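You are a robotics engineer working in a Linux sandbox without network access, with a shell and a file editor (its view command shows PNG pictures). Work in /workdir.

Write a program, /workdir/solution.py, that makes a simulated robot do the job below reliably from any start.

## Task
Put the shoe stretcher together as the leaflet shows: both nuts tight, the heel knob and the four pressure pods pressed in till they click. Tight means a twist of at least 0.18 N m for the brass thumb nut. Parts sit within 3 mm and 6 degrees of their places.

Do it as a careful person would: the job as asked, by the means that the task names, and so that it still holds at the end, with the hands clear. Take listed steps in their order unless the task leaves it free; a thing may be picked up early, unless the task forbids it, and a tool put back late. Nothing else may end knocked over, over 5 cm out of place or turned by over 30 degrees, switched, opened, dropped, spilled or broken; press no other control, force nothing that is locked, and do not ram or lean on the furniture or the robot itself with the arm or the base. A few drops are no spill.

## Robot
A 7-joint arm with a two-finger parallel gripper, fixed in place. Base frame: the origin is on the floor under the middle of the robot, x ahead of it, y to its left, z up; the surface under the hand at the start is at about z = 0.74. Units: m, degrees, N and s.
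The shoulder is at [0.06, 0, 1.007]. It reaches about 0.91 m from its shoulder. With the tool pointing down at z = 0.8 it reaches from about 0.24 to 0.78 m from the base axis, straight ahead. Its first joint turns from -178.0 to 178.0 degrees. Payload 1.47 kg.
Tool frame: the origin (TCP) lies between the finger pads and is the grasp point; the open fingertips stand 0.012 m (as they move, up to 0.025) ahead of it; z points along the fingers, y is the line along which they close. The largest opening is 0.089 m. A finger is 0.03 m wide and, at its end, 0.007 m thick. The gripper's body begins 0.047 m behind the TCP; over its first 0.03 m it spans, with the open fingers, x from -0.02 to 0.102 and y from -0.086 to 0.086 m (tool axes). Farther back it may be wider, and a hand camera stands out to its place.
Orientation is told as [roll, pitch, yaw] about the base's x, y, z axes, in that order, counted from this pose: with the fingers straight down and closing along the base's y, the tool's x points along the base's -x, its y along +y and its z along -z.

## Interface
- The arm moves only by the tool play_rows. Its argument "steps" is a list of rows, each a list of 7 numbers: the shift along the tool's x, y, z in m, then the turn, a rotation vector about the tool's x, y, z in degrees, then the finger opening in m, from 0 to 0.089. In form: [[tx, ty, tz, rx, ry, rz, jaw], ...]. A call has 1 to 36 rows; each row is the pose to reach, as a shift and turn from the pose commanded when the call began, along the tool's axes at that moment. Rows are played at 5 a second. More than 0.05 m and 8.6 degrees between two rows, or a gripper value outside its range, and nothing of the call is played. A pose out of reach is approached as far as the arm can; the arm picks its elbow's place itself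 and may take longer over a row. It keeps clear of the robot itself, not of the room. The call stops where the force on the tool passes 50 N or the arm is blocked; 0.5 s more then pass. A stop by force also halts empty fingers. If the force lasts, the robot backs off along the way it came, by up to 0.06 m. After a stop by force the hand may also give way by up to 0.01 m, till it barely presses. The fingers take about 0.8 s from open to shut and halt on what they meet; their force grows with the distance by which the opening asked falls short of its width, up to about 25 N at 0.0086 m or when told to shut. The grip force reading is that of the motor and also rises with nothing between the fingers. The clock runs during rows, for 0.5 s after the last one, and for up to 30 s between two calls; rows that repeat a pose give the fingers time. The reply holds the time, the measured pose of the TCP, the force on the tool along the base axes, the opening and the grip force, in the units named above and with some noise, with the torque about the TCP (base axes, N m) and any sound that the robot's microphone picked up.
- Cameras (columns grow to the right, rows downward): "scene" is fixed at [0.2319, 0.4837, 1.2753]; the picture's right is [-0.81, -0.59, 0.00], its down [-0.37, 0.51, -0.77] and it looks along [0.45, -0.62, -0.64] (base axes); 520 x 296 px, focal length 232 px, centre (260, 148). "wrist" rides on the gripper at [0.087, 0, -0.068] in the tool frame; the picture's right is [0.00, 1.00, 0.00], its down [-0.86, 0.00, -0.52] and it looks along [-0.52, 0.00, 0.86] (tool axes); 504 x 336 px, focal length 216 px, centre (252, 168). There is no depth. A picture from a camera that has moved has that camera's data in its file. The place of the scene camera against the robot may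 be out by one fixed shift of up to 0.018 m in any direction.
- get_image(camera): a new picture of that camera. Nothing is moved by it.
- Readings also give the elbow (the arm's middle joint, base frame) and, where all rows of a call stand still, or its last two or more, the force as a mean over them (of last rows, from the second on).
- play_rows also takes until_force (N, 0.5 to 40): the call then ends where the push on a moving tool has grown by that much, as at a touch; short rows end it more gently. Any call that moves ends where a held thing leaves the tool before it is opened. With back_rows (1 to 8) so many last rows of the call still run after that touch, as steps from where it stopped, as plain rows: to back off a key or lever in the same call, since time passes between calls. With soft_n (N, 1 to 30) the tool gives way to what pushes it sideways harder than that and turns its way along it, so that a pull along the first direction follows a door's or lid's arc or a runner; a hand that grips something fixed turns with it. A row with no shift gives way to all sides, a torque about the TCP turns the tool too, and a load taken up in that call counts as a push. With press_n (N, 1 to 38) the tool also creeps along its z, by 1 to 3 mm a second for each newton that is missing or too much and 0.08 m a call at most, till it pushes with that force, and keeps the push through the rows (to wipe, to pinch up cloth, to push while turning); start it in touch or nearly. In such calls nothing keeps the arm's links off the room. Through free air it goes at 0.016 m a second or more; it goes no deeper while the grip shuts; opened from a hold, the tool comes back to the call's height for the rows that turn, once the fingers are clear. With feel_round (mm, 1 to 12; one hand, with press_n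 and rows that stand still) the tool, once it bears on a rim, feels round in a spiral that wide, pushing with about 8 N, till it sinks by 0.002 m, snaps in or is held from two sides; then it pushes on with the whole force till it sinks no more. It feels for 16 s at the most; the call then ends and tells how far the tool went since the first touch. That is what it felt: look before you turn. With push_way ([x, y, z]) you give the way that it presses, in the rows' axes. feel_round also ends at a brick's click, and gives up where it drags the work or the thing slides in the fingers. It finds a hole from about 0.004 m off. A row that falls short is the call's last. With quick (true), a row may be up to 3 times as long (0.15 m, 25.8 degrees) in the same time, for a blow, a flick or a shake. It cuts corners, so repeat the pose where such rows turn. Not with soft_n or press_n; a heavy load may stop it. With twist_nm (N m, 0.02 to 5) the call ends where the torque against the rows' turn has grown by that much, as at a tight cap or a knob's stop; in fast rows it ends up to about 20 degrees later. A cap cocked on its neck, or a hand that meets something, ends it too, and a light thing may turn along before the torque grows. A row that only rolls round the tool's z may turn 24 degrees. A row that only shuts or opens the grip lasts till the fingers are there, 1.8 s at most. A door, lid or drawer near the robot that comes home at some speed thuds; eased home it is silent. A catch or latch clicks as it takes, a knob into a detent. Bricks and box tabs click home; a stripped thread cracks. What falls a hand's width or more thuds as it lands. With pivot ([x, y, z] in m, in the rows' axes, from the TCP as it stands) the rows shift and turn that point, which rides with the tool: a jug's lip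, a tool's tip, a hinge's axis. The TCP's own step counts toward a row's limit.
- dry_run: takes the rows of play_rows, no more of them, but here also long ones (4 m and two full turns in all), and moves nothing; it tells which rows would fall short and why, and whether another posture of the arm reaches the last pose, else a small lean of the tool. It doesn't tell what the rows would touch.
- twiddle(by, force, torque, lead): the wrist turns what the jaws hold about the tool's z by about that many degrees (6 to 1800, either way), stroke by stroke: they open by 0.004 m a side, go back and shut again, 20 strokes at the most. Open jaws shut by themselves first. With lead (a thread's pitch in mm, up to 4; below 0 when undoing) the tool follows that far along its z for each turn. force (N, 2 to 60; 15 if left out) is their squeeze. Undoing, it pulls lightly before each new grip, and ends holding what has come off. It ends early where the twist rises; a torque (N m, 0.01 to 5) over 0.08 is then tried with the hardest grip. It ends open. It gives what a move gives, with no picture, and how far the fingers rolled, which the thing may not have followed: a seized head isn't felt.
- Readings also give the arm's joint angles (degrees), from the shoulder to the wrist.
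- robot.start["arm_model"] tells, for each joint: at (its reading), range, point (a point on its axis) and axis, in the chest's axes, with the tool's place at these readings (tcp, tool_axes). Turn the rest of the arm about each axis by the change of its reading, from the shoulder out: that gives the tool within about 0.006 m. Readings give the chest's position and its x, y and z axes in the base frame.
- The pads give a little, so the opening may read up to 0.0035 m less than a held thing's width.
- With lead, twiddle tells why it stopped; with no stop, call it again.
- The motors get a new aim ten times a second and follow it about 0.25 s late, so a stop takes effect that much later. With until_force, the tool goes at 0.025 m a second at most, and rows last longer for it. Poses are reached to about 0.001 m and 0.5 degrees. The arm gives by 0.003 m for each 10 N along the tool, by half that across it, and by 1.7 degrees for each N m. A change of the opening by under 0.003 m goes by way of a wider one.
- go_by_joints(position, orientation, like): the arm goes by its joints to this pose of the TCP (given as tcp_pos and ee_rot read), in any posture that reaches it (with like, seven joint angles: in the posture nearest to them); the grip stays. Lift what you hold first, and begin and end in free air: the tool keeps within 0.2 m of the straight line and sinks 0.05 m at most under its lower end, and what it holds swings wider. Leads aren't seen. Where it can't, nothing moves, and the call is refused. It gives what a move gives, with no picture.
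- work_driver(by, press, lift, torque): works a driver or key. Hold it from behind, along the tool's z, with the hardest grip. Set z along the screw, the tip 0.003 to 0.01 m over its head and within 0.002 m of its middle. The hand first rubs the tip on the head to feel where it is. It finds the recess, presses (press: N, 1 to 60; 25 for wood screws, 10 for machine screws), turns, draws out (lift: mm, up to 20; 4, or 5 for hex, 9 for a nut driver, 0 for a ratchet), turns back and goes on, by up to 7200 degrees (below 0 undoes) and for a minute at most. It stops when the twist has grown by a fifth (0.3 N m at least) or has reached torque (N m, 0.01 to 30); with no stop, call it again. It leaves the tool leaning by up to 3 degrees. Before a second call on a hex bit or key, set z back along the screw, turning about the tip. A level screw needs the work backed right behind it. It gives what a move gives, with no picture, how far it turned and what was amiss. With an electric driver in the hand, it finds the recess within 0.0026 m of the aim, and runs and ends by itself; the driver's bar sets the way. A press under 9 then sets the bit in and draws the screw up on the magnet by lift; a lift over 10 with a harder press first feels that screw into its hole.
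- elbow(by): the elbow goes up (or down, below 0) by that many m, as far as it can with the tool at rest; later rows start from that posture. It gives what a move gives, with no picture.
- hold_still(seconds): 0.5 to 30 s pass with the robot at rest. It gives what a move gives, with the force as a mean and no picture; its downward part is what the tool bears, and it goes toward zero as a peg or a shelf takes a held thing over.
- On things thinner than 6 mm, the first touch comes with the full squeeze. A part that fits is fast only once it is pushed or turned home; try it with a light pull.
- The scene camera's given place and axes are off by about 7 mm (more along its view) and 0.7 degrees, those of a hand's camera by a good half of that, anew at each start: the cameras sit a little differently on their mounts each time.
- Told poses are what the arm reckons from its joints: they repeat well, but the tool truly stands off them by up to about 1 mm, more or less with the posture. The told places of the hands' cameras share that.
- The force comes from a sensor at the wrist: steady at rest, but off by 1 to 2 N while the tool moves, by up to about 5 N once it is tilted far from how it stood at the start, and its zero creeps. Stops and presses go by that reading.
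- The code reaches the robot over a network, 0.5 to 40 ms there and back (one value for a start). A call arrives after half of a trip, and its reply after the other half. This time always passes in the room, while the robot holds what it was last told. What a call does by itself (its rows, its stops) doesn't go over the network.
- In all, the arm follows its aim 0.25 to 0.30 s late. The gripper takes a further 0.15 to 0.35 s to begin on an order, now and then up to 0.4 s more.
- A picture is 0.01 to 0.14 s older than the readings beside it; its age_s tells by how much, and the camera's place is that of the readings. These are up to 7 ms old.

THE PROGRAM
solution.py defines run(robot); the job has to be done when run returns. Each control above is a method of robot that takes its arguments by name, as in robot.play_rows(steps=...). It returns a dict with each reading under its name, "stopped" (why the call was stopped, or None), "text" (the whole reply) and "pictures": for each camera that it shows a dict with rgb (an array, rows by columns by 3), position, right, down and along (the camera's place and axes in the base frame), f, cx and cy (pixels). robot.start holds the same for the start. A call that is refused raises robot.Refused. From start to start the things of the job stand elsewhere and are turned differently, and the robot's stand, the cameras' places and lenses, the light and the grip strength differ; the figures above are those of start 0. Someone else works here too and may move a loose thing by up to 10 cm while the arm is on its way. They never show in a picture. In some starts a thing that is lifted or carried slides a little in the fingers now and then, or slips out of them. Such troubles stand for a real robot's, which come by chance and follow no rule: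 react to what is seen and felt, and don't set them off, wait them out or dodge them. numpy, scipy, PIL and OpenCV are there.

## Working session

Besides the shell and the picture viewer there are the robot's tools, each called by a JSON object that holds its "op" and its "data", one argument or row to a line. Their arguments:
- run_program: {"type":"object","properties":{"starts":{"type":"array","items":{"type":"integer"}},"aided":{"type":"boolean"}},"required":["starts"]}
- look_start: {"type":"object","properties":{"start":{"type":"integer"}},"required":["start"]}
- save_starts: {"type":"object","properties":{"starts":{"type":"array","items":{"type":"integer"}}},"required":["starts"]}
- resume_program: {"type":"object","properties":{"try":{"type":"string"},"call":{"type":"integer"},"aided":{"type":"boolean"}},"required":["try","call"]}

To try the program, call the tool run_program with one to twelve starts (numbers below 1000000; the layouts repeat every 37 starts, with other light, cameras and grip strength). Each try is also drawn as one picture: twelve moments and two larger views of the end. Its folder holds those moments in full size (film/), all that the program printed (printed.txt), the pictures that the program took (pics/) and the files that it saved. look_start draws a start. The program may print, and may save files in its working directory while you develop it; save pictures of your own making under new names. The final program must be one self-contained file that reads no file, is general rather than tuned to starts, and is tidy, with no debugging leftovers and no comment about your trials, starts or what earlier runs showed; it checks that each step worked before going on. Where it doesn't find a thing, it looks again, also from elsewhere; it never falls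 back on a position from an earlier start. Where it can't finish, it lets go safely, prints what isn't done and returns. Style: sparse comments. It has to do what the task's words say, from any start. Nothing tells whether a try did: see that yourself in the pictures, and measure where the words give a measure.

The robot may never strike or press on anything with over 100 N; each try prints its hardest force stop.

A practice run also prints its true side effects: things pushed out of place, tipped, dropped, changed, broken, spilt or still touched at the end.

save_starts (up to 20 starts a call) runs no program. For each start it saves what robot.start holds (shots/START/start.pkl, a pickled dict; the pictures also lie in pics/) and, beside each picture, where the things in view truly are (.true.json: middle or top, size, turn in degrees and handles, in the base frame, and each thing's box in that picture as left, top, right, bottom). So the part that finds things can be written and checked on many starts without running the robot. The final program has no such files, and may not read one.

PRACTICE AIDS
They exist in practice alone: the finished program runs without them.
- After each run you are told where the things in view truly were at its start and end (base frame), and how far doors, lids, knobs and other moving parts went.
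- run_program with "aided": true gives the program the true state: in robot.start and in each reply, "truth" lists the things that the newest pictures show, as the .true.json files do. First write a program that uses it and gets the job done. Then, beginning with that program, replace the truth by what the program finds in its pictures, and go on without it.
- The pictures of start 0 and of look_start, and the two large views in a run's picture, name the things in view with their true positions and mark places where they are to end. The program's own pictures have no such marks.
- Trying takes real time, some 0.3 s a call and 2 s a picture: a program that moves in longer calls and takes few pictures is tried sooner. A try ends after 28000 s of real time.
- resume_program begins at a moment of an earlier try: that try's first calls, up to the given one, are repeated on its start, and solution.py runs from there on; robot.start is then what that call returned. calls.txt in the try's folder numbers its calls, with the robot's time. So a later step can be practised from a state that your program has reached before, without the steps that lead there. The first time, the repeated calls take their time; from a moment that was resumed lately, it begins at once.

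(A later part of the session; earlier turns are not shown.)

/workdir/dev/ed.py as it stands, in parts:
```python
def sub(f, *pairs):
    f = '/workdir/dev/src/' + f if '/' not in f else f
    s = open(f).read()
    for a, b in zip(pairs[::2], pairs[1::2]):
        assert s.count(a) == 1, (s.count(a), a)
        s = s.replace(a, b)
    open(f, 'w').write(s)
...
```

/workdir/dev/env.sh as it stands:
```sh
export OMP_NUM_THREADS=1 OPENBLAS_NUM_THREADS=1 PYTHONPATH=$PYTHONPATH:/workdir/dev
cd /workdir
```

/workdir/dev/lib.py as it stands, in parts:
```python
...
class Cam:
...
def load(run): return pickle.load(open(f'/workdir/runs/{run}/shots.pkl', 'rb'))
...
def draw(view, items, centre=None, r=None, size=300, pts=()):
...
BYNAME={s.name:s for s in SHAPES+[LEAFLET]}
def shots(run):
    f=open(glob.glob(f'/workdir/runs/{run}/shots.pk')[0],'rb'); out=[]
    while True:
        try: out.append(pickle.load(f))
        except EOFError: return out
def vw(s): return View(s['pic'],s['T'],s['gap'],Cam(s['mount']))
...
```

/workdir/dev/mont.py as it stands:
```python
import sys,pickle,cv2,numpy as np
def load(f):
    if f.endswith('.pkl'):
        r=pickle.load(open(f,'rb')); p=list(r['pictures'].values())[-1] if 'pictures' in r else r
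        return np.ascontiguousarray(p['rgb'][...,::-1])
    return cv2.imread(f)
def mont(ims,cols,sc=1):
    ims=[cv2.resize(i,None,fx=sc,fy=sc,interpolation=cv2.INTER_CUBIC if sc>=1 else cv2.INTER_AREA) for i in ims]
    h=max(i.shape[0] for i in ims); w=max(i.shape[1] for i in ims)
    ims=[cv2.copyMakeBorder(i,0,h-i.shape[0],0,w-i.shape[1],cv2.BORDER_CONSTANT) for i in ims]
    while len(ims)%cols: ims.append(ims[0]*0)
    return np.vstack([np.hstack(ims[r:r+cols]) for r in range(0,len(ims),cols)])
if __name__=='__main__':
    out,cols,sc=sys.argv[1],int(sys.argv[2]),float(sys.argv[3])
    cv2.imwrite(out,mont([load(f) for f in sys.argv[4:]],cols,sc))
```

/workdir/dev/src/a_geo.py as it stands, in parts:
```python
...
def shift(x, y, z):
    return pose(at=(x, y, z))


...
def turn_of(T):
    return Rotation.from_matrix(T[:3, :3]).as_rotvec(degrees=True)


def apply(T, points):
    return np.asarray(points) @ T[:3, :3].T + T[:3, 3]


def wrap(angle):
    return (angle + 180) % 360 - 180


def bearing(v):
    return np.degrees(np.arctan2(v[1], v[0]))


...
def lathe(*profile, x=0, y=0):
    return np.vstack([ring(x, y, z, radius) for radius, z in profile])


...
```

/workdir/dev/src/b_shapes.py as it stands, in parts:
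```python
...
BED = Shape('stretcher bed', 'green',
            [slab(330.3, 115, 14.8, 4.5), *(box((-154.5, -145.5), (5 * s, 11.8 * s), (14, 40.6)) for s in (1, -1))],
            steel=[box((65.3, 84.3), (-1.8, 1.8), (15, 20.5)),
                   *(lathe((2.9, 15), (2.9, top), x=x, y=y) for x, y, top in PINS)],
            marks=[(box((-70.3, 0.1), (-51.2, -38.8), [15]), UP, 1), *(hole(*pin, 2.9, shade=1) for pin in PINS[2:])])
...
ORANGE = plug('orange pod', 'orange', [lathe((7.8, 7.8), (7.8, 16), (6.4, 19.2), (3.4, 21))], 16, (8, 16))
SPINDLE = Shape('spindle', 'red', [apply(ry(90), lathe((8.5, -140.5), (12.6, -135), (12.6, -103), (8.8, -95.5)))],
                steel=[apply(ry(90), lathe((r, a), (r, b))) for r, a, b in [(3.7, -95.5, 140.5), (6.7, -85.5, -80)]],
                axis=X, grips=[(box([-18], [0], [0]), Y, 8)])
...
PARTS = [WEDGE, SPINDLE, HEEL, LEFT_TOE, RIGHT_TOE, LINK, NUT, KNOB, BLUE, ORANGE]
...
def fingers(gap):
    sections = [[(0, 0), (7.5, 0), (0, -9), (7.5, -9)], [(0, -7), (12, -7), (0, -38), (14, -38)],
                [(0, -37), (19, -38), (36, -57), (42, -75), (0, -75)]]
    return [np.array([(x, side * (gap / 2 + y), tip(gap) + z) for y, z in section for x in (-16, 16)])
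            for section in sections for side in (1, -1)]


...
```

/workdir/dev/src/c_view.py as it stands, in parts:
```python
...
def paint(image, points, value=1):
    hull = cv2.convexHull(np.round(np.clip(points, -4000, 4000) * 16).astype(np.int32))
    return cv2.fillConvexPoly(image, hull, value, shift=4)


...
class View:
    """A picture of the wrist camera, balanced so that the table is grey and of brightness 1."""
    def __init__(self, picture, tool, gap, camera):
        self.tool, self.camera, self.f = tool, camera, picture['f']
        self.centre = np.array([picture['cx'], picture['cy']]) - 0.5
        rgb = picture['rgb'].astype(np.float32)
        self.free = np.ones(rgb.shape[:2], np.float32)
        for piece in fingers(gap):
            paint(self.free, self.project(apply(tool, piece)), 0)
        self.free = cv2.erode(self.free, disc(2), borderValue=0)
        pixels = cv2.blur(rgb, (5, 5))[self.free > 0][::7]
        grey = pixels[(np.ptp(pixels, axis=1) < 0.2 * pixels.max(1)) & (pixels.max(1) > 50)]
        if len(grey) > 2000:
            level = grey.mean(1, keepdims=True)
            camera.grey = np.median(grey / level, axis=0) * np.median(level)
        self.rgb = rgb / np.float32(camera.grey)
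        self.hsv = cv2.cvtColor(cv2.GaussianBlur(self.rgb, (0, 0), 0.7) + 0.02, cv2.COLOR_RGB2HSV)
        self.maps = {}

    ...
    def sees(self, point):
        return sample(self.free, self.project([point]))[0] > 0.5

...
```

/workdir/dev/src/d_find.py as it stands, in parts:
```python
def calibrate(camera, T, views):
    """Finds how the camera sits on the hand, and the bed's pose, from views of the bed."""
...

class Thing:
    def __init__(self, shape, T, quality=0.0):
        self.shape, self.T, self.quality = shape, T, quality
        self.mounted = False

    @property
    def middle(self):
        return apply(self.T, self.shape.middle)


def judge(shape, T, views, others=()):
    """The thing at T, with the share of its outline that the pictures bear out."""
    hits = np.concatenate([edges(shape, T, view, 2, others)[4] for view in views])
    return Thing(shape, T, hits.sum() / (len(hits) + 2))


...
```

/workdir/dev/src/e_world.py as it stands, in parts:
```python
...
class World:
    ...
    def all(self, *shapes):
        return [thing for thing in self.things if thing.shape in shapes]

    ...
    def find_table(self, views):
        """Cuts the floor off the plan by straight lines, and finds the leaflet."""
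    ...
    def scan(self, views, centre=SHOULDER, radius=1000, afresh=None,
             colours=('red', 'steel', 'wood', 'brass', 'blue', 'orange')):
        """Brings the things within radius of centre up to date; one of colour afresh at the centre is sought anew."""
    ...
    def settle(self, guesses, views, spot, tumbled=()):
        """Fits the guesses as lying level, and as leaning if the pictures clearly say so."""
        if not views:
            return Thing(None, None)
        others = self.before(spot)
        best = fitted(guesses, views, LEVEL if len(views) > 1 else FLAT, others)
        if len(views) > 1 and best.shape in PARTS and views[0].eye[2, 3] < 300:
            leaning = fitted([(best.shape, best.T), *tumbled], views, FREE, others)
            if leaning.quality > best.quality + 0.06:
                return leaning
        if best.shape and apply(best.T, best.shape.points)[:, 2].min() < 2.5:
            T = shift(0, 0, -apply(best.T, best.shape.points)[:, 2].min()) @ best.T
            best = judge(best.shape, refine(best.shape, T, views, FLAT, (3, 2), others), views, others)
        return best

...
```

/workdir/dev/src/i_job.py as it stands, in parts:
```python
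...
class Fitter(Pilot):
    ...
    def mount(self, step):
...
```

```bash
cd /workdir; cat dev/lib.py; cat dev/show.py; cat dev/build.sh; cat dev/ed.py; nproc; free -g
```

```text
import glob, pickle, sys, time
sys.path.insert(0, '/workdir/dev')
for _f in sorted(glob.glob('/workdir/dev/src/*.py')): exec(compile(open(_f).read(), _f, 'exec'))
from mont import mont
np.set_printoptions(precision=2, suppress=True, linewidth=200)
NOM = np.eye(4); NOM[:3, :3] = np.array([[0, 1, 0], [-.8553, 0, -.5182], [-.5182, 0, .8553]]).T; NOM[:3, 3] = [87, 0, -68]
_c = np.load('/workdir/dev/c6.npy'); M0 = NOM @ pose(np.degrees(_c[3:6]), _c[:3] * 1000)
class Cam:
    def __init__(s, m): s.mount = m.copy(); s.grey = 120
def load(run): return pickle.load(open(f'/workdir/runs/{run}/shots.pkl', 'rb'))
def mkview(s, cam): return View(s['pic'], tool_pose({'tcp_pos': s['tcp'], 'ee_rot': s['rot']}), s.get('gap', 88.8), cam)
def draw(view, items, centre=None, r=None, size=300, pts=()):
    im = np.clip(view.rgb[..., ::-1] * 120, 0, 255).astype(np.uint8)
    if centre is None: o = np.zeros(2); sc = size / 504
    else:
        o = np.round(view.project([centre])[0]) - r; sc = size / (2 * r)
        im = cv2.getRectSubPix(im, (2 * r, 2 * r), tuple(o + r - .5))
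    im = cv2.resize(im, None, fx=sc, fy=sc, interpolation=cv2.INTER_CUBIC)
    for shape, T in items:
        P = outline(shape, T, view)[0]
        for u in (view.project(P) - o + .5) * sc - .5:
            cv2.circle(im, tuple(np.round(u).astype(int).tolist()), 1 if sc > 2 else 0, (255, 0, 255), -1)
    for u in pts: cv2.circle(im, tuple(np.round((u - o + .5) * sc - .5).astype(int).tolist()), 1, (0, 255, 255), -1)
    return im
NAMES={'stretcher bed':BED,'brass wedge':WEDGE,'screw spindle':SPINDLE,'heel block':HEEL,'hinge link':LINK,'left toe block':LEFT_TOE,'right toe block':RIGHT_TOE,'brass thumb nut':NUT,'blue pressure pod':BLUE,'orange pressure pod':ORANGE,'heel knob':KNOB,'pod rack':RACK,'spindle rest':SPINDLE_REST,'link rest':LINK_REST,'leaflet':LEAFLET}
def truepose(t):
    sh=NAMES[t['name']]; return sh, shift(*np.array(t['centre'])*1000-TABLE)@rz(t['yaw']+(90 if sh in (LINK,LINK_REST,LEAFLET) else 0))@shift(*-sh.middle)
def things(run): return [t for t in pickle.load(open(f'/workdir/runs/{run}/things.pkl','rb')) if t['name'] in NAMES]
BYNAME={s.name:s for s in SHAPES+[LEAFLET]}
def shots(run):
    f=open(glob.glob(f'/workdir/runs/{run}/shots.pk')[0],'rb'); out=[]
    while True:
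        try: out.append(pickle.load(f))
        except EOFError: return out
def vw(s): return View(s['pic'],s['T'],s['gap'],Cam(s['mount']))
def world_of(s,run=None):
    W=World()
    for n,T,m in s['things']:
        t=Thing(BYNAME[n],T); t.mounted=m; W.things.append(t)
    if run:
        st=pickle.load(open(sorted(glob.glob(f'/workdir/runs/{run}/state*.pk'))[0],'rb')); n=W.table.size
        W.table=np.unpackbits(st['table'])[:n].reshape(W.table.shape)>0; W.bare=np.unpackbits(st['bare'])[:n].reshape(W.table.shape)>0
        W.K=Kinematics.__new__(Kinematics); W.K.__dict__=st['K']
    return W
"""show.py run n n n ... [zX] : montage of shots (0-based), with the model; z = zoom on picture part"""
exec(open('/workdir/dev/lib.py').read())
S=shots(sys.argv[1]); ims=[]; plain='plain' in sys.argv
for a in sys.argv[2:]:
    if a=='plain': continue
    n,*c=a.split('@'); s=S[int(n)]; v=vw(s)
    it=[] if plain else [(BYNAME[k],T) for k,T,m in s['things']]+([(BYNAME[s['held'][0]],s['T']@inv(s['held'][1]))] if s['held'] else [])
    if c:
        p=[float(x) for x in c[0].split(',')] if c[0]!='h' else [*apply(s['T'],UP*20),60]
        im=draw(v,it,np.array(p[:3]),int(p[3]) if len(p)>3 else 50,336)
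    else: im=draw(v,it,size=504)
    ims.append(cv2.putText(im,n,(4,14),0,.5,(0,255,255)))
cv2.imwrite('/workdir/pics/m.png',mont(ims,min(len(ims),3 if ims[0].shape[1]>400 else 4)))
cd /workdir; if [ "$1" = final ]; then cat dev/src/*.py > solution.py; else cat dev/src/*.py dev/wrap.py $@ > solution.py; fi; python -m py_compile solution.py; python -m pyflakes solution.py 2>/dev/null | head
def sub(f, *pairs):
    f = '/workdir/dev/src/' + f if '/' not in f else f
    s = open(f).read()
    for a, b in zip(pairs[::2], pairs[1::2]):
        assert s.count(a) == 1, (s.count(a), a)
        s = s.replace(a, b)
    open(f, 'w').write(s)
def span(f, a, b, new):
    f = '/workdir/dev/src/' + f
    s = open(f).read(); assert s.count(a) == 1, (s.count(a), a); i = s.index(a); j = s.index(b, i + 1) if b else len(s)
    open(f, 'w').write(s[:i] + new + s[j:])
2
               total        used        free      shared  buff/cache   available
Mem:               3           0           2           0           1           3
Swap:              0           0           0
```

```bash
cd /workdir; . dev/env.sh; ls shots | tr '\n' ' '; cat > dev/g1.py <<'E'
exec(open('/workdir/dev/lib.py').read())
for r in sorted(glob.glob('/workdir/runs/01[34]_*')):
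    r=r.split('/')[-1]
    S=shots(r)
    z=[t['centre'][2] for s in S[:16] for t in s['truth'] or [] if t['name']=='stretcher bed' and 'centre' in t]
    st=pickle.load(open(sorted(glob.glob(f'/workdir/runs/{r}/state*.pk'))[0],'rb'))
    off=inv(S[0]['mount'])@S[-1]['mount']
    print(r,set(z),st['K']['shoulder'],S[-1]['mount'][:3,3],off[:3,3],turn_of(off),S[0]['pic']['f'])
E
python dev/g1.py; head -30 runs/014_start10/log.txt | cut -c1-220
```

```text
0 1 10 11 12 13 14 15 16 17 18 19 2 3 4 5 6 7 8 9 013_start0 {0.776} [ 60.     0.09 267.1 ] [ 86.41  -4.65 -65.22] [-5.15 -0.07  2.03] [-0.45 -0.49 -0.28] 216.1
013_start2 {0.776} [ 60.2   -0.01 266.9 ] [ 87.06  -6.19 -71.53] [-6.89  2.19 -3.97] [-0.28  0.03 -0.27] 216.1
014_start0 {0.776} [ 60.     0.09 267.1 ] [ 86.4   -4.57 -65.07] [-5.07 -0.14  2.17] [-0.48 -0.51 -0.31] 216.1
014_start1 {0.776} [ 59.9    0.12 267.1 ] [ 82.34   0.25 -72.1 ] [-0.5   5.93 -2.37] [ 0.81 -0.08  0.3 ] 216.1
014_start10 {0.776} [ 59.7   -0.21 267.1 ] [ 86.69   1.03 -67.49] [ 0.58 -0.32 -1.  ] [ 0.01  0.3  -0.04] 216.1
014_start11 {0.776} [ 59.9   0.3 267. ] [ 86.65  -1.92 -69.01] [-2.42  0.57 -2.01] [0.51 0.28 0.37] 216.1
014_start12 {0.776} [ 60.2   -0.18 266.9 ] [ 88.12  -2.97 -67.39] [-2.38 -0.85 -0.96] [ 0.27 -0.05 -0.25] 216.1
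014_start3 {0.776} [ 60.    -0.01 267.1 ] [ 83.12  -0.94 -70.28] [-1.19  4.43 -1.21] [0.01 0.33 0.13] 216.1
014_start4 {0.776} [ 60.     0.19 267.  ] [ 90.26  -2.33 -67.56] [-2.53 -3.46 -2.51] [-0.17 -0.03  0.26] 216.1
014_start5 {0.776} [ 60.1    0.19 267.1 ] [ 86.03  -1.39 -68.23] [-1.74  0.65 -0.93] [ 0.59 -0.23  0.01] 216.1
014_start6 {0.776} [ 60.     0.12 267.  ] [ 89.5   -0.28 -69.32] [-0.78 -1.15 -2.94] [0.1  0.12 0.19] 216.1
014_start7 {0.776} [ 60.    -0.08 267.1 ] [ 82.98  -0.11 -70.25] [ 0.48  4.9  -0.72] [0.67 0.16 0.43] 216.1
014_start8 {0.776} [ 59.9   -0.08 267.  ] [ 86.66  -0.39 -72.89] [-0.3   3.76 -4.96] [ 0.22 -0.17  0.05] 216.1
014_start9 {0.776} [ 60.    -0.21 266.9 ] [ 81.67   1.63 -68.18] [1.23 4.78 1.62] [-0.11  0.16  0.12] 216.1
   3.6 c2 #1   sweep 
  47.1 c28 #14  get_bearings -> spindle [ 605. -176.   27.] t0 q0.72; link [ 565. -431.   20.] t0 q0.83; pod rack [ 382. -450.   12.] t0 q0.85; left toe block [529. 152.  23.] t0 q0.88; right toe block [393. 102.  22.] t
  47.1 c28 #14  mount ======== wedge
  76.2 c34 #17    inspect -> [677. 167.  17.] 170 wedge [679. 167.  18.] t0 q0.76  
  76.2 c34 #17   find -> [679.  166.8  17.6] yaw 0.0 tilt 0.0 q0.76 TRUE d[-0.   0.2 -4.6] yaw 0.0 tilt 0 
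  76.2 c34 #17   plan -> w16 (0, 0)>(0, 0) at [ 0.   0.  20.5] g29,29 SEAT 
  90.3 c42 #19   pick -> gap 16.4 off [0.1 0.1 0.1] [ 0.1  0.  -0.4] 
  96.6 c44 #20   measure_hold -> True q0.45 SLID q0.58 [-1.4  0.   0.5] [-0.  -0.7  0. ] TRUE d[ 0.8 -0.7 -4. ] yaw -93.0 tilt 0 
  96.6 c44 #20   track_bed -> True [-0.7 -0.5] 0.16 
 102.7 c49 #20     ~ [ 492.6 -259.4   59.4] g16.4 stopped in row 5: touch 
 107.2 c50 #20      ~ [ 493.2 -257.9   53.3] g16.4 stopped in row 5: it sank and bears again, or is held from two sides {'the tool went since the first touch': [0.0, 0.002, -0.0059]}
 107.2 c50 #20   press -> (8,) {'feel_round': 4} [ 493.2 -257.9   53.3] tip 28.3 F[-1.2 -0.1  6. ] 
 107.2 c50 #20   release at [73.5  0.8 14.5] yaw 0.0 tilt 0.2 F[-1.2 -0.1  6. ]
 113.8 c56 #22    track_bed -> True [0.4 0.5] -0.14 
 113.8 c56 #22   misfit -> [ 0.7 -0.1] TRUE d[-0.  -0.  -4.5] yaw -94.0 tilt 0 
 113.8 c56 #22  mount ======== spindle
 120.5 c62 #25    inspect -> [ 605. -176.   27.] 302.6272975955738 spindle [ 607. -177.   24.] t0 q0.66 [('wood', [781.0, -252.0]), ('blue', [805.0, -109.0])] 
 120.5 c62 #25   find -> [ 607.1 -177.3   24.2] yaw -91.2 tilt 0.0 q0.66 TRUE d[-1.1  1.3 -4.2] yaw -92.0 tilt 11 
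 120.5 c62 #25   plan -> w8 (0, 0)>(0, 0) at [-18.   -0.   12.8] g21,12 SEAT 
 139.3 c71 #27   pick -> gap 7.6 off [ 0.5  0.4 -0.5] [ 0.1 -0.5 -0.4] 
 142.5 c73 #28   measure_hold -> True q0.63 TRUE d[ 0.1  0.9 -4.7] yaw -93.0 tilt 11 
 142.5 c73 #28   track_bed -> True [0.8 0.2] 0.12 
 149.8 c78 #28   release at [-60.1   0.2  33.2] yaw -0.1 tilt -0.0 F[-0.2  0.1  0.4]
 157.3 c84 #30    track_bed -> True [-1.3 -0.6] -0.14 
 157.3 c84 #30   misfit -> [ 0.3 -0.2] TRUE d[-0.3  0.2 -4. ] yaw -94.0 tilt 11 
 157.3 c84 #30  mount ======== heel block
 164.3 c90 #33    inspect -> [710.  79.  26.] 170 heel block [710.  79.  27.] t0 q0.78  
 164.3 c90 #33   find -> [709.7  79.3  26.5] yaw 174.4 tilt 0.0 q0.78 TRUE d[ 0.3  0.7 -4.5] yaw 174.0 tilt 0 
 164.3 c90 #33   plan -> w54 (0, 0)>(0, 0) at [8.4 0.  5.5] g67,67 SEAT 
 180.7 c99 #35   pick -> gap 54.0 off [-0.7  0.2  0.2] [-0.2 -0.1  0. ] 
```

```bash
cd /workdir; for s in 0 1 3 4 5 6 7 8 9 10 11 12; do echo -n "$s: "; grep -m2 'find ->' runs/014_start$s/log.txt | sed 's/.*find ->//' | tr '\n' ' '| cut -c1-200; done
```

```text
0:  [558.8 -22.3  13.5] yaw 169.6 tilt 0.0 q0.71 TRUE d[ 0.2  0.3 -0.5] yaw 170.0 tilt 0 [6.8s]  [ 592.2 -196.1   19.6] yaw -91.1 tilt 0.0 q0.78 TRUE d[-0.2  1.1  0.4] yaw -91.0 tilt 11  
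1:  [171.4 746.6  21.5] yaw 121.9 tilt 2.1 q0.76 TRUE d[ 0.6  2.4 -8.5] yaw 121.0 tilt 0 [5.4s]  [357.7 536.2  27.3] yaw -55.4 tilt 0.0 q0.61 TRUE d[ 3.3  1.8 -7.3] yaw -54.0 tilt 11  
3:  [ 608.  -155.5   13.5] yaw -76.9 tilt 0.0 q0.80 TRUE d[ 0.   0.5 -0.5] yaw -77.0 tilt 0   [ 556.6 -203.1   20.3] yaw -93.2 tilt 0.0 q0.59 TRUE d[-1.6  0.1 -0.3] yaw -93.0 tilt 11  
4:  [535.6 263.4  13.5] yaw 48.2 tilt 0.0 q0.77 TRUE d[ 0.4 -0.4 -0.5] yaw 48.0 tilt 0   [615.8  46.3  17.6] yaw -75.0 tilt 0.0 q0.61 TRUE d[ 0.2 -1.3  2.4] yaw -75.0 tilt 11  
5:  [615.9  82.8  17.1] yaw -70.5 tilt 0.0 q0.81 TRUE d[ 0.1  0.2 -4.1] yaw -71.0 tilt 0   [ 648.3 -148.6   22.1] yaw -75.9 tilt 0.0 q0.61 TRUE d[-2.3 -0.4 -2.1] yaw -77.0 tilt 11  
6:  [415.3 398.8  13.5] yaw 100.5 tilt 0.0 q0.76 TRUE d[ 0.7  0.2 -0.5] yaw 100.0 tilt 0   [485.8 498.8  19.6] yaw -48.4 tilt 0.0 q0.71 TRUE d[-0.8  0.2  0.4] yaw -49.0 tilt 11  
7:  [103.  741.9  17.3] yaw -48.8 tilt 0.0 q0.81 TRUE d[-1.   1.1 -4.3] yaw -49.0 tilt 0   [438.7 488.8  24.5] yaw -39.0 tilt 0.0 q0.65 TRUE d[ 0.3  0.2 -4.5] yaw -39.0 tilt 11  
8:  [414.6 619.2  13.5] yaw 129.4 tilt 0.0 q0.85 TRUE d[ 0.4 -0.2 -0.5] yaw 129.0 tilt 0   [329.3 368.2  31.6] yaw 147.5 tilt 10.8 q0.77 TRUE d[-0.3 -0.2  0.4] yaw 148.0 tilt 11  
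9:  [657.2  96.5  16.4] yaw 8.4 tilt 0.0 q0.77 TRUE d[-0.2  0.5 -3.4] yaw 8.0 tilt 0   [563.7 -70.7  22.6] yaw -79.9 tilt 0.0 q0.81 TRUE d[ 0.3 -0.3 -2.6] yaw -80.0 tilt 11  
10:  [679.  166.8  17.6] yaw 0.0 tilt 0.0 q0.76 TRUE d[-0.   0.2 -4.6] yaw 0.0 tilt 0   [ 607.1 -177.3   24.2] yaw -91.2 tilt 0.0 q0.66 TRUE d[-1.1  1.3 -4.2] yaw -92.0 tilt 11  
11:  [248.3 627.5  17.6] yaw -98.4 tilt 0.0 q0.85 TRUE d[ 0.7 -0.5 -4.6] yaw -99.0 tilt 0   [179.3 689.1  17.7] yaw -95.4 tilt 0.0 q0.78 TRUE d[ 0.7 -0.1 -4.7] yaw -95.0 tilt 0  
12:  [229.1 310.3  13.5] yaw -40.6 tilt 0.0 q0.80 TRUE d[-0.1 -0.3 -0.5] yaw -41.0 tilt 0   [567.5 420.8  13.8] yaw -38.5 tilt -2.1 q0.58 TRUE d[0.5 1.2 6.2] yaw -38.0 tilt 11  
```

```bash
cd /workdir; . dev/env.sh; cat > dev/g2.py <<'E'
exec(open('/workdir/dev/lib.py').read())
ims=[]
for r in ['014_start4','014_start3']:
    S=shots(r); seen=set()
    for k,s in enumerate(S):
        if s['held'] and s['held'][0] in ('blue pod','orange pod','heel knob','thumb nut') and s['held'][0] not in seen:
            seen.add(s['held'][0]); sh=BYNAME[s['held'][0]]; T=s['T']@inv(s['held'][1])
            ims.append(draw(vw(s),[(sh,T)],apply(T,sh.middle),36,400))
cv2.imwrite('/workdir/pics/m.png',mont(ims,4))
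E
python dev/g2.py
```

```text
(no output)
```

View /workdir/pics/m.png

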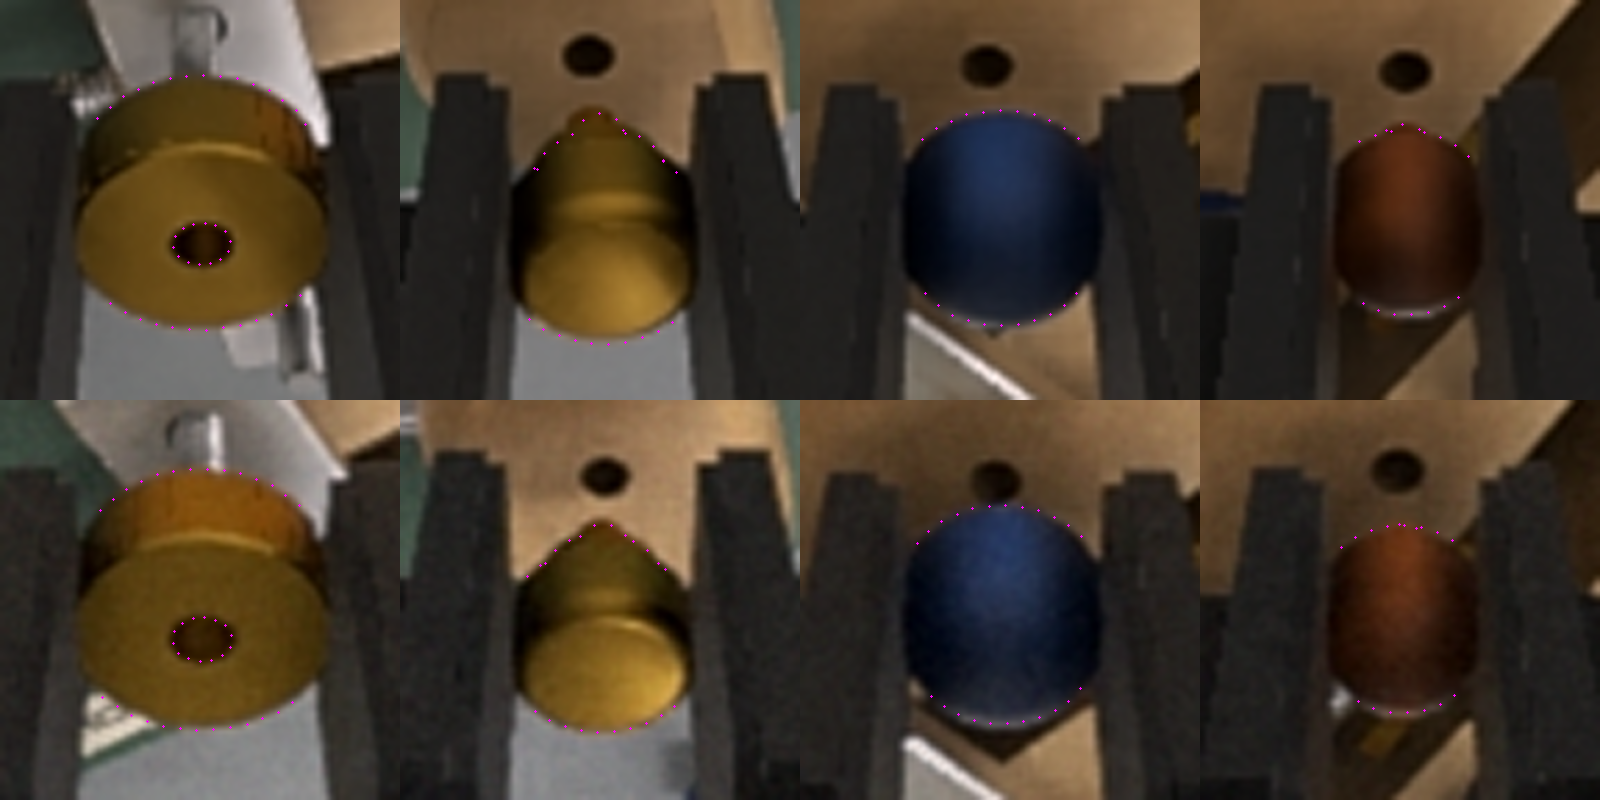

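```bash
cd /workdir; sed -n 14,50p runs/014_start6/log.txt | cut -c1-190; echo; sed -n 27,75p runs/014_start0/log.txt | grep -v -E 'track_bed|inspect' | cut -c1-190
```

```text
  94.6 c58 #23  mount ======== spindle
 102.3 c64 #26    inspect -> [486. 499.  19.] 302.6272975955738 spindle [486. 499.  20.] t0 q0.71  
 102.3 c64 #26   find -> [485.8 498.8  19.6] yaw -48.4 tilt 0.0 q0.71 TRUE d[-0.8  0.2  0.4] yaw -49.0 tilt 11 
 102.3 c64 #26   plan -> w8 (0, 0)>(0, 0) at [-18.   -0.   12.8] g21,21 SEAT 
 114.8 c73 #28   pick -> gap 7.6 off [-0.1  0.2 -0.2] [ 0.  -0.1 -0.2] 
 121.5 c75 #29   measure_hold -> True q0.62 SLID q0.69 [ 0.4 -0.  -2.6] [-0.  -0.5  0. ] TRUE d[ 0.4  0.1 -2.7] yaw 134.0 tilt 11 
 121.5 c75 #29   track_bed -> True [0.1 0.4] 0.06 
 128.7 c80 #29     ~ [372.7 297.6  45.1] g7.6 stopped in row 12: touch 
 145.9 c81 #29      ~ [369.5 291.1  43.5] g7.6  {'the tool went since the first touch': [-0.0032, -0.0069, -0.0017]}
 145.9 c81 #29   press -> (8,) {'feel_round': 4} [369.5 291.1  43.5] tip 18.7 F[-0.7 -0.3  6.2] 
 145.9 c81 #29   release at [-62.7   7.9  33.4] yaw 5.2 tilt 0.2 F[-0.7 -0.3  6.2]
 153.6 c87 #31    track_bed -> True [ 0.3 -0.1] -0.06 
 153.6 c87 #31   misfit -> [ 5.1 -0. ] TRUE d[-1.8 -2.4 -1. ] yaw 139.0 tilt 11 
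 153.6 c87 #31   recover 
 161.5 c94 #34     track_bed -> True [ 0.1 -0.2] -0.06 
 161.5 c94 #34    inspect -> [358. 305.  33.] 302.6272975955738 spindle [354. 302.  27.] t4 q0.61 [('wood', [249.0, 420.0])] [4.1s]
 161.5 c94 #34   find -> [354.2 301.7  27. ] yaw 140.3 tilt -2.7 q0.61 TRUE d[1.8 1.3 5. ] yaw 139.0 tilt 11 [4.1s]
 161.5 c94 #34   plan -> w8 (3, 0)>(0, 0) at [-14.   -0.   14.3] g21,21 SEAT 
 176.1 c103 #36   pick -> gap 7.6 off [ 0.9 -0.2  0.3] [-0.1  0.1 -0.2] 
 177.9 c105 #37   measure_hold -> True q0.51 TRUE d[ 0.1 -0.7  5.6] yaw 134.0 tilt 12 
 177.9 c105 #37   track_bed -> True [-0.4  0.1] 0.18 
 185.3 c110 #37   release at [-59.5  -0.3  32.3] yaw -0.1 tilt -0.3 F[ 0.1 -0.2 -1.6]
 192.6 c116 #39    track_bed -> True [ 0.2 -0.1] -0.18 
 192.6 c116 #39   misfit -> [1.5 1.3] TRUE d[ 1.7  1.5 -6.3] yaw 132.0 tilt 12 
 192.6 c116 #39  mount ======== heel block
 198.1 c122 #42    inspect -> [375. 498.  22.] 170 heel block [376. 499.  22.] t0 q0.87  
 198.1 c122 #42   find -> [375.6 498.6  22.5] yaw 97.1 tilt 0.0 q0.87 TRUE d[-0.6  0.4 -0.5] yaw 97.0 tilt 0 
 198.1 c122 #42   plan -> w54 (0, 0)>(0, 0) at [-8.4 -0.   5.5] g67,67 SEAT 
 213.6 c129 #44   pick -> gap 53.6 off [ 0.8  0.  -0.3] [ 0.1  0.  -0.3] 
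 217.1 c131 #45   measure_hold -> True q0.53 SLID q0.58 [-0.8 -0.   0.6] [0.  0.2 0. ] TRUE d[-0.3  0.3  0.9] yaw 134.0 tilt 0 
 217.1 c131 #45   track_bed -> True [-0.4  0. ] 0.06 
 224.6 c136 #45     ~ [384.1 285.8  51.2] g53.6 stopped in row 14: touch 
 242.4 c137 #45      ~ [383.4 285.8  41.1] g53.6  {'the tool went since the first touch': [-0.0006, 0.0004, -0.0016]}
 242.4 c137 #45   press -> (8,) {'feel_round': 4} [383.4 285.8  41.1] tip 19.1 F[0.3 0.6 7. ] 
 242.4 c137 #45   release at [-99.7  -0.2  12.8] yaw 0.4 tilt 0.6 F[0.3 0.6 7. ]
 248.9 c143 #47    track_bed -> True [0.5 0.1] -0.06 
 248.9 c143 #47   misfit -> [ 0.6 -0.4] TRUE d[-0.3  0.6 -0.1] yaw 134.0 tilt 0 

 164.5 c89 #33   plan -> w54 (0, 0)>(0, 0) at [8.4 0.  5.5] g67,67 SEAT 
 181.8 c98 #35   pick -> gap 53.7 off [1.2 0.2 0.4] [ 0.1  0.  -0. ] 
 186.3 c100 #36   measure_hold -> True q0.57 SLID q0.68 [-1.1  0.   0.6] [ 0.  0. -0.] TRUE d[-0.5 -0.1  0.7] yaw -92.0 tilt 0 
 193.4 c105 #36     ~ [415.1 -45.7  56. ] g53.7 stopped in row 11: touch 
 211.3 c106 #36      ~ [414.8 -44.6  42. ] g53.7  {'the tool went since the first touch': [-0.0004, 0.0011, -0.0013]}
 211.3 c106 #36   press -> (8,) {'feel_round': 4} [414.8 -44.6  42. ] tip 20.0 F[-1.2  0.4  6.8] 
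 211.3 c106 #36   release at [-101.5   -0.6   13. ] yaw -0.6 tilt 0.9 F[-1.2  0.4  6.8]
 218.1 c112 #38   misfit -> [ 1.  -0.1] TRUE d[-0.2  0.1 -0.4] yaw -93.0 tilt 0 
 218.1 c112 #38  mount ======== left toe block
 224.3 c118 #41   find -> [451.1 209.   18. ] yaw -66.5 tilt 0.0 q0.82 TRUE d[-1.1 -0.   0. ] yaw -66.0 tilt 0 
 224.3 c118 #41   plan -> w40 (0, 0)>(0, 0) at [-12.5   0.5  21.9] g53,53 SEAT 
 238.2 c127 #43   pick -> gap 39.2 off [ 1.1  0.2 -0.3] [-0.1  0.   0.3] 
 243.8 c129 #44   measure_hold -> True q0.73 SLID q0.82 [-0.3  0.   0.6] [ 0.  -0.1 -0. ] TRUE d[-0.7  0.   0.7] yaw -92.0 tilt 0 
 255.1 c134 #44     ~ [ 438.1 -210.7   72.8] g39.2 stopped in row 31: touch 
 272.7 c135 #44      ~ [ 443.  -212.    65.9] g39.2  {'the tool went since the first touch': [0.0047, -0.0009, -0.0005]}
 272.7 c135 #44   press -> (8,) {'feel_round': 4} [ 443.  -212.    65.9] tip 41.9 F[0.1 0.  6.3] 
 272.7 c135 #44   release at [24.3 26.3 26.3] yaw 4.5 tilt 1.4 F[0.1 0.  6.3]
 278.8 c141 #46   misfit -> [5.7 6.5] TRUE d[-0.1  0.4  1.5] yaw -87.0 tilt 3 
 278.8 c141 #46   recover 
 285.4 c148 #49   find -> [ 444.2 -222.1   40.8] yaw -86.6 tilt 2.8 q0.78 TRUE d[-0.2  0.1  0.2] yaw -87.0 tilt 3 [5.5s]
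 285.4 c148 #49   plan -> w40 (2, 2)>(0, 0) at [12.5 -0.5 26.4] g53,53 SEAT 
 305.9 c157 #51   pick -> gap 38.9 off [ 0.2 -0.5 -0.2] [0.1 0.  0.3] 
 307.5 c159 #52   measure_hold -> True q0.70 TRUE d[-0.5  0.1  0.7] yaw -92.0 tilt 0 
 319.0 c164 #52   release at [24.2 25.7 26.3] yaw 0.1 tilt 0.2 F[ 0.4 -0.1 -1.1]
 325.1 c170 #54   misfit -> [ 0.2 -0.7] TRUE d[-0.8  0.7  0.7] yaw -92.0 tilt 0 
 325.1 c170 #54  mount ======== right toe block
 332.9 c176 #57   find -> [327.4 206.   18. ] yaw -62.0 tilt 0.0 q0.85 TRUE d[-0.4  1.   0. ] yaw -62.0 tilt 0 
 332.9 c176 #57   plan -> w40 (0, 0)>(0, 0) at [-12.5  -0.5  21.9] g53,53 SEAT 
 351.4 c185 #59   pick -> gap 39.2 off [ 0.6 -0.3  0.1] [-0.1 -0.  -0.1] 
 357.0 c187 #60   measure_hold -> True q0.64 SLID q0.71 [-0.3  0.   0.6] [-0.  -0.1 -0. ] TRUE d[0.6 0.4 1. ] yaw -92.0 tilt 0 
 366.9 c192 #60     ~ [ 381.1 -208.3   81.9] g39.2 stopped in row 24: touch 
 370.6 c193 #60      ~ [ 379.8 -208.3   65.9] g39.2 stopped in row 5: it sank and bears again, or is held from two sides {'the tool went since the first touch': [-0.0012, 0.0004, -0.0158]}
 370.6 c193 #60   press -> (8,) {'feel_round': 4} [ 379.8 -208.3   65.9] tip 41.9 F[-1.8  0.7  4.2] 
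 370.6 c193 #60   release at [ 24.2 -26.1  25.2] yaw -0.6 tilt 1.0 F[-1.8  0.7  4.2]
 373.7 c195 #60    raise_elbow [  15.4   -9.9  -49.1  145.4  -11.    40.8 -112.2]
 374.6 c196 #60       ~ [ 379.4 -208.2  110.5] g52.9  {'out of reach, approached as far as the arm can': 'row 1'}
 376.0 c198 #61    raise_elbow [  17.     8.3  -46.8  130.5    8.4   44.3 -123. ]
 376.9 c199 #61       ~ [ 451.  -220.9  112.6] g88.8  {'out of reach, approached as far as the arm can': 'row 1'}
```

```bash
cd /workdir; sed -n 3,42p runs/014_start8/log.txt | cut -c1-190; sed -n 6,16p runs/014_start3/log.txt | cut -c1-190
```

```text
  39.8 c27 #13      ~ [450.6 307.8 123.6] g88.8  {'out of reach, approached as far as the arm can': 'row 1'}
  43.3 c29 #14  get_bearings -> leaflet [739. 539. 132.] t0 q0.51; spindle [488. 418.  19.] t0 q0.70; link [685. 289.  14.] t0 q0.89; pod rack [553.  59.   7.] t0 q0.89; left toe block [200.
  43.3 c29 #14  mount ======== wedge
  63.6 c35 #17    inspect -> [415. 619.  14.] 170 wedge [415. 619.  14.] t0 q0.85  
  63.6 c35 #17   find -> [414.6 619.2  13.5] yaw 129.4 tilt 0.0 q0.85 TRUE d[ 0.4 -0.2 -0.5] yaw 129.0 tilt 0 
  63.6 c35 #17   plan -> w16 (0, 0)>(0, 0) at [ 2.   0.  20.5] g29,29 SEAT 
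  77.4 c44 #19   pick -> gap 16.4 off [ 1.5 -0.1  0.2] [-0.  -0.2  0.8] 
  81.6 c46 #20   measure_hold -> True q0.34 TRUE d[ 0.3 -0.3 -0.3] yaw 147.0 tilt 0 
  81.6 c46 #20   track_bed -> True [0.4 0.1] 0.12 
  87.0 c51 #20     ~ [329.8 367.5  55. ] g16.4 stopped in row 4: touch 
  89.5 c52 #20      ~ [330.9 367.1  49.3] g16.4 stopped in row 5: it sank and bears again, or is held from two sides {'the tool went since the first touch': [0.0007, -0.0007, -0.0051]}
  89.5 c52 #20   press -> (8,) {'feel_round': 4} [330.9 367.1  49.3] tip 24.3 F[ 0.5 -1.2  5.2] 
  89.5 c52 #20   release at [73.3 -0.4 15.1] yaw 0.1 tilt 0.2 F[ 0.5 -1.2  5.2]
  96.2 c58 #22    track_bed -> True [0.  0.1] -0.11 
  96.2 c58 #22   misfit -> [3.4 2.1] TRUE d[-0.4 -0.2  1.4] yaw 148.0 tilt 11 
  96.2 c58 #22   recover 
 102.5 c65 #25     track_bed -> True [-0.1 -0.2] 0.02 
 102.5 c65 #25    inspect -> [329. 368.  31.] 170 wedge [329. 368.  32.] t11 q0.77  
 102.5 c65 #25   find -> [329.3 368.2  31.6] yaw 147.5 tilt 10.8 q0.77 TRUE d[-0.3 -0.2  0.4] yaw 148.0 tilt 11 
 102.5 c65 #25   plan -> w16 (-11, 0)>(0, 0) at [-0.   0.  20.5] g29,29 SEAT 
 119.8 c74 #27   pick -> gap 16.4 off [ 0.8 -0.  -0.6] [0.1 0.1 0.6] 
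 121.6 c76 #28   measure_hold -> True q0.71 TRUE d[-0.1 -0.1  0.3] yaw 147.0 tilt 0 
 121.6 c76 #28   track_bed -> True [-0.4 -0.1] -0.14 
 128.0 c81 #28   release at [74.8 -0.1 14.9] yaw 0.1 tilt 0.2 F[ 0.  -0.3  0.1]
 134.6 c87 #30    track_bed -> True [-0.  -0.1] 0.04 
 134.6 c87 #30   misfit -> [ 0.4 -0.6] TRUE d[-0.4 -0.   0.1] yaw 146.0 tilt 0 
 134.6 c87 #30  mount ======== spindle
 141.2 c93 #33    inspect -> [488. 418.  19.] 302.6272975955738 spindle [489. 419.  20.] t0 q0.69 [('orange', [308.0, 368.0])] 
 141.2 c93 #33   find -> [488.9 418.6  20. ] yaw -42.7 tilt 0.0 q0.69 TRUE d[-1.9 -0.6 -0. ] yaw -43.0 tilt 11 
 141.2 c93 #33   plan -> w8 (0, 0)>(0, 0) at [-18.   -0.   12.8] g21,21 SEAT 
 156.9 c100 #35   pick -> gap 7.6 off [ 0.5  0.  -0.2] [-0.2 -0.  -0.1] 
 163.5 c102 #36   measure_hold -> True q0.65 TRUE d[-0.2  0.3 -0.3] yaw 146.0 tilt 11 
 163.5 c102 #36   track_bed -> True [-0. -0.] 0.13 
 170.9 c107 #36     ~ [453.  286.   45.7] g7.6 stopped in row 12: touch 
 170.9 c107 #36   release at [-58.9  -0.3  33.1] yaw 0.0 tilt -0.2 F[ 0.4 -0.5  0.4]
 178.3 c113 #38    track_bed -> True [0.4 0.2] 0.03 
 178.3 c113 #38   misfit -> [1.3 0.2] TRUE d[-0.1  0.  -0.2] yaw 146.0 tilt 11 
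 178.3 c113 #38  mount ======== heel block
 185.7 c119 #41    inspect -> [378. 766.  22.] 170 heel block [378. 767.  22.] t0 q0.87  
 185.7 c119 #41   find -> [378.3 767.2  22.5] yaw 69.3 tilt 0.0 q0.87 TRUE d[-0.3 -0.2 -0.5] yaw 69.0 tilt 0 
  63.9 c34 #17   plan -> w16 (0, 0)>(0, 0) at [ 0.   0.  20.5] g29,29 SEAT 
  81.3 c43 #19   pick -> gap 16.3 off [1.6 0.1 0.3] [0.2 0.4 0.2] 
  84.4 c45 #20   measure_hold -> True q0.50 TRUE d[-0.1  0.5  0.2] yaw -90.0 tilt 0 
  84.4 c45 #20   track_bed -> True [-0.4 -0.3] 0.01 
  90.1 c50 #20     ~ [ 454.2 -213.5   54.4] g16.3 stopped in row 4: touch 
 107.4 c51 #20      ~ [ 454.4 -215.4   48.7] g16.3  {'the tool went since the first touch': [-0.0007, -0.0016, -0.0005]}
 107.4 c51 #20   press -> (8,) {'feel_round': 4} [ 454.4 -215.4   48.7] tip 23.7 F[-0.8 -0.4  6.7] 
 107.4 c51 #20   release at [76.1 -0.5 14.4] yaw -0.3 tilt 1.2 F[-0.8 -0.4  6.7]
 114.6 c57 #22    track_bed -> True [ 0.  -0.1] 0.00 
 114.6 c57 #22   misfit -> [ 0.7 -1. ] TRUE d[-0.  -0.6  0.5] yaw -90.0 tilt 0 
 114.6 c57 #22  mount ======== spindle
```

```bash
cd /workdir; . dev/env.sh; cat > dev/e1.py <<'E'
from ed import *
sub('b_shapes.py', "lathe((8.5, -140.5), (12.6, -135), (12.6, -103), (8.8, -95.5))", "lathe((8, -140.5), (13, -134.7), (13, -103.5), (8.9, -95.3))",
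 "[(3.7, -95.5, 140.5), (6.7, -85.5, -80)]", "[(3.7, -95.3, 140.5), (7.5, -78.3, -73)]")
sub('c_view.py', "        for piece in fingers(gap):\n            paint(self.free", "        self.free[-16:] = 0\n        for piece in fingers(gap):\n            paint(self.free")
sub('e_world.py', """        if best.shape and apply(best.T, best.shape.points)[:, 2].min() < 2.5:
            T = shift(0, 0, -apply(best.T, best.shape.points)[:, 2].min()) @ best.T
""", """        if best.shape and (best.bottom < 2.5 or best.shape not in PARTS):
            T = shift(0, 0, -best.bottom) @ best.T
""")
sub('c_view.py', """        return apply(self.T, self.shape.middle)
""", """        return apply(self.T, self.shape.middle)

    @property
    def bottom(self):
        return apply(self.T, self.shape.points)[:, 2].min()
""") if 'class Thing' in open('/workdir/dev/src/c_view.py').read() else sub('d_find.py', """        return apply(self.T, self.shape.middle)
""", """        return apply(self.T, self.shape.middle)

    @property
    def bottom(self):
        return apply(self.T, self.shape.points)[:, 2].min()
""")
E
python dev/e1.py; cat > dev/g3.py <<'E'
# recalibrate the recorded runs offline
exec(open('/workdir/dev/lib.py').read())
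out={}
for r in sorted(glob.glob('/workdir/runs/01[34]_*')):
    r=r.split('/')[-1]; S=shots(r); cam=Cam(S[0]['mount'])
    n=next(k for k,s in enumerate(S) if norm(s['mount']-S[0]['mount'])>1e-6)
    V=[View(s['pic'],s['T'],s['gap'],cam) for s in S[:n]]
    k=next(k for k,s in enumerate(S) if s['things'])
    survey,close=V[k-9:k],V[k:n]
    W=World(); W.find_table(survey); W.scan(survey,colours=['green']); bed=W.all(BED)[0]
    T=calibrate(cam,bed.T,close+[v for v in survey if v.sees(bed.middle)])
    t=[t for t in S[k]['truth'] if t['name']=='stretcher bed'][0]
    print(r,len(close),cam.mount[:3,3],cam.mount[:3,3]-S[n]['mount'][:3,3],T[:3,3]-np.array(t['centre'])*1000*[1,1,0],wrap(bearing(T[:3,0])-t['yaw']).round(2),judge(BED,T,close).quality.round(2))
    out[r]=cam.mount
pickle.dump(out,open('/workdir/dev/mounts.pk','wb'))
E
python dev/g3.py
```

```text
013_start0 4 [ 86.42  -4.65 -65.22] [ 0.01 -0.    0.  ] [ 0.11 -0.4   0.  ] -0.03 0.8
013_start2 4 [ 87.07  -6.19 -71.53] [0. 0. 0.] [-0.37  0.47  0.  ] 0.3 0.83
014_start0 4 [ 86.39  -4.58 -65.07] [-0.01 -0.01 -0.  ] [ 0.13 -0.44  0.  ] -0.01 0.79
014_start1 4 [ 84.14   0.62 -62.25] [1.79 0.36 9.84] [-0.05  0.06  0.  ] -0.28 0.86
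014_start10 4 [ 87.58   1.03 -62.48] [ 0.88 -0.    5.01] [-0.04 -0.03  0.  ] -0.29 0.82
014_start11 4 [ 87.69  -1.76 -63.78] [1.04 0.16 5.23] [0.27 0.74 0.  ] 0.22 0.79
014_start12 4 [ 88.12  -2.98 -67.39] [ 0. -0. -0.] [0.41 0.14 0.  ] 0.3 0.75
014_start3 4 [ 83.13  -0.94 -70.27] [0. 0. 0.] [-0.29 -0.37  0.  ] 0.18 0.81
014_start4 4 [ 90.3   -2.31 -67.54] [0.05 0.02 0.02] [0.12 0.22 0.  ] -0.17 0.83
014_start5 4 [ 87.01  -1.4  -63.53] [ 0.98 -0.01  4.7 ] [ 0.43 -0.87  0.  ] -0.07 0.85
014_start6 4 [ 89.5   -0.28 -69.32] [ 0. -0. -0.] [-0.12  0.14  0.  ] 0.3 0.83
014_start7 4 [ 84.07   0.03 -64.96] [1.09 0.15 5.29] [0.58 0.07 0.  ] 0.07 0.83
014_start8 4 [ 86.66  -0.39 -72.89] [ 0. -0. -0.] [0.24 0.06 0.  ] 0.27 0.83
014_start9 4 [ 82.2    1.58 -64.8 ] [ 0.53 -0.04  3.38] [0.4  0.08 0.  ] -0.1 0.84
```

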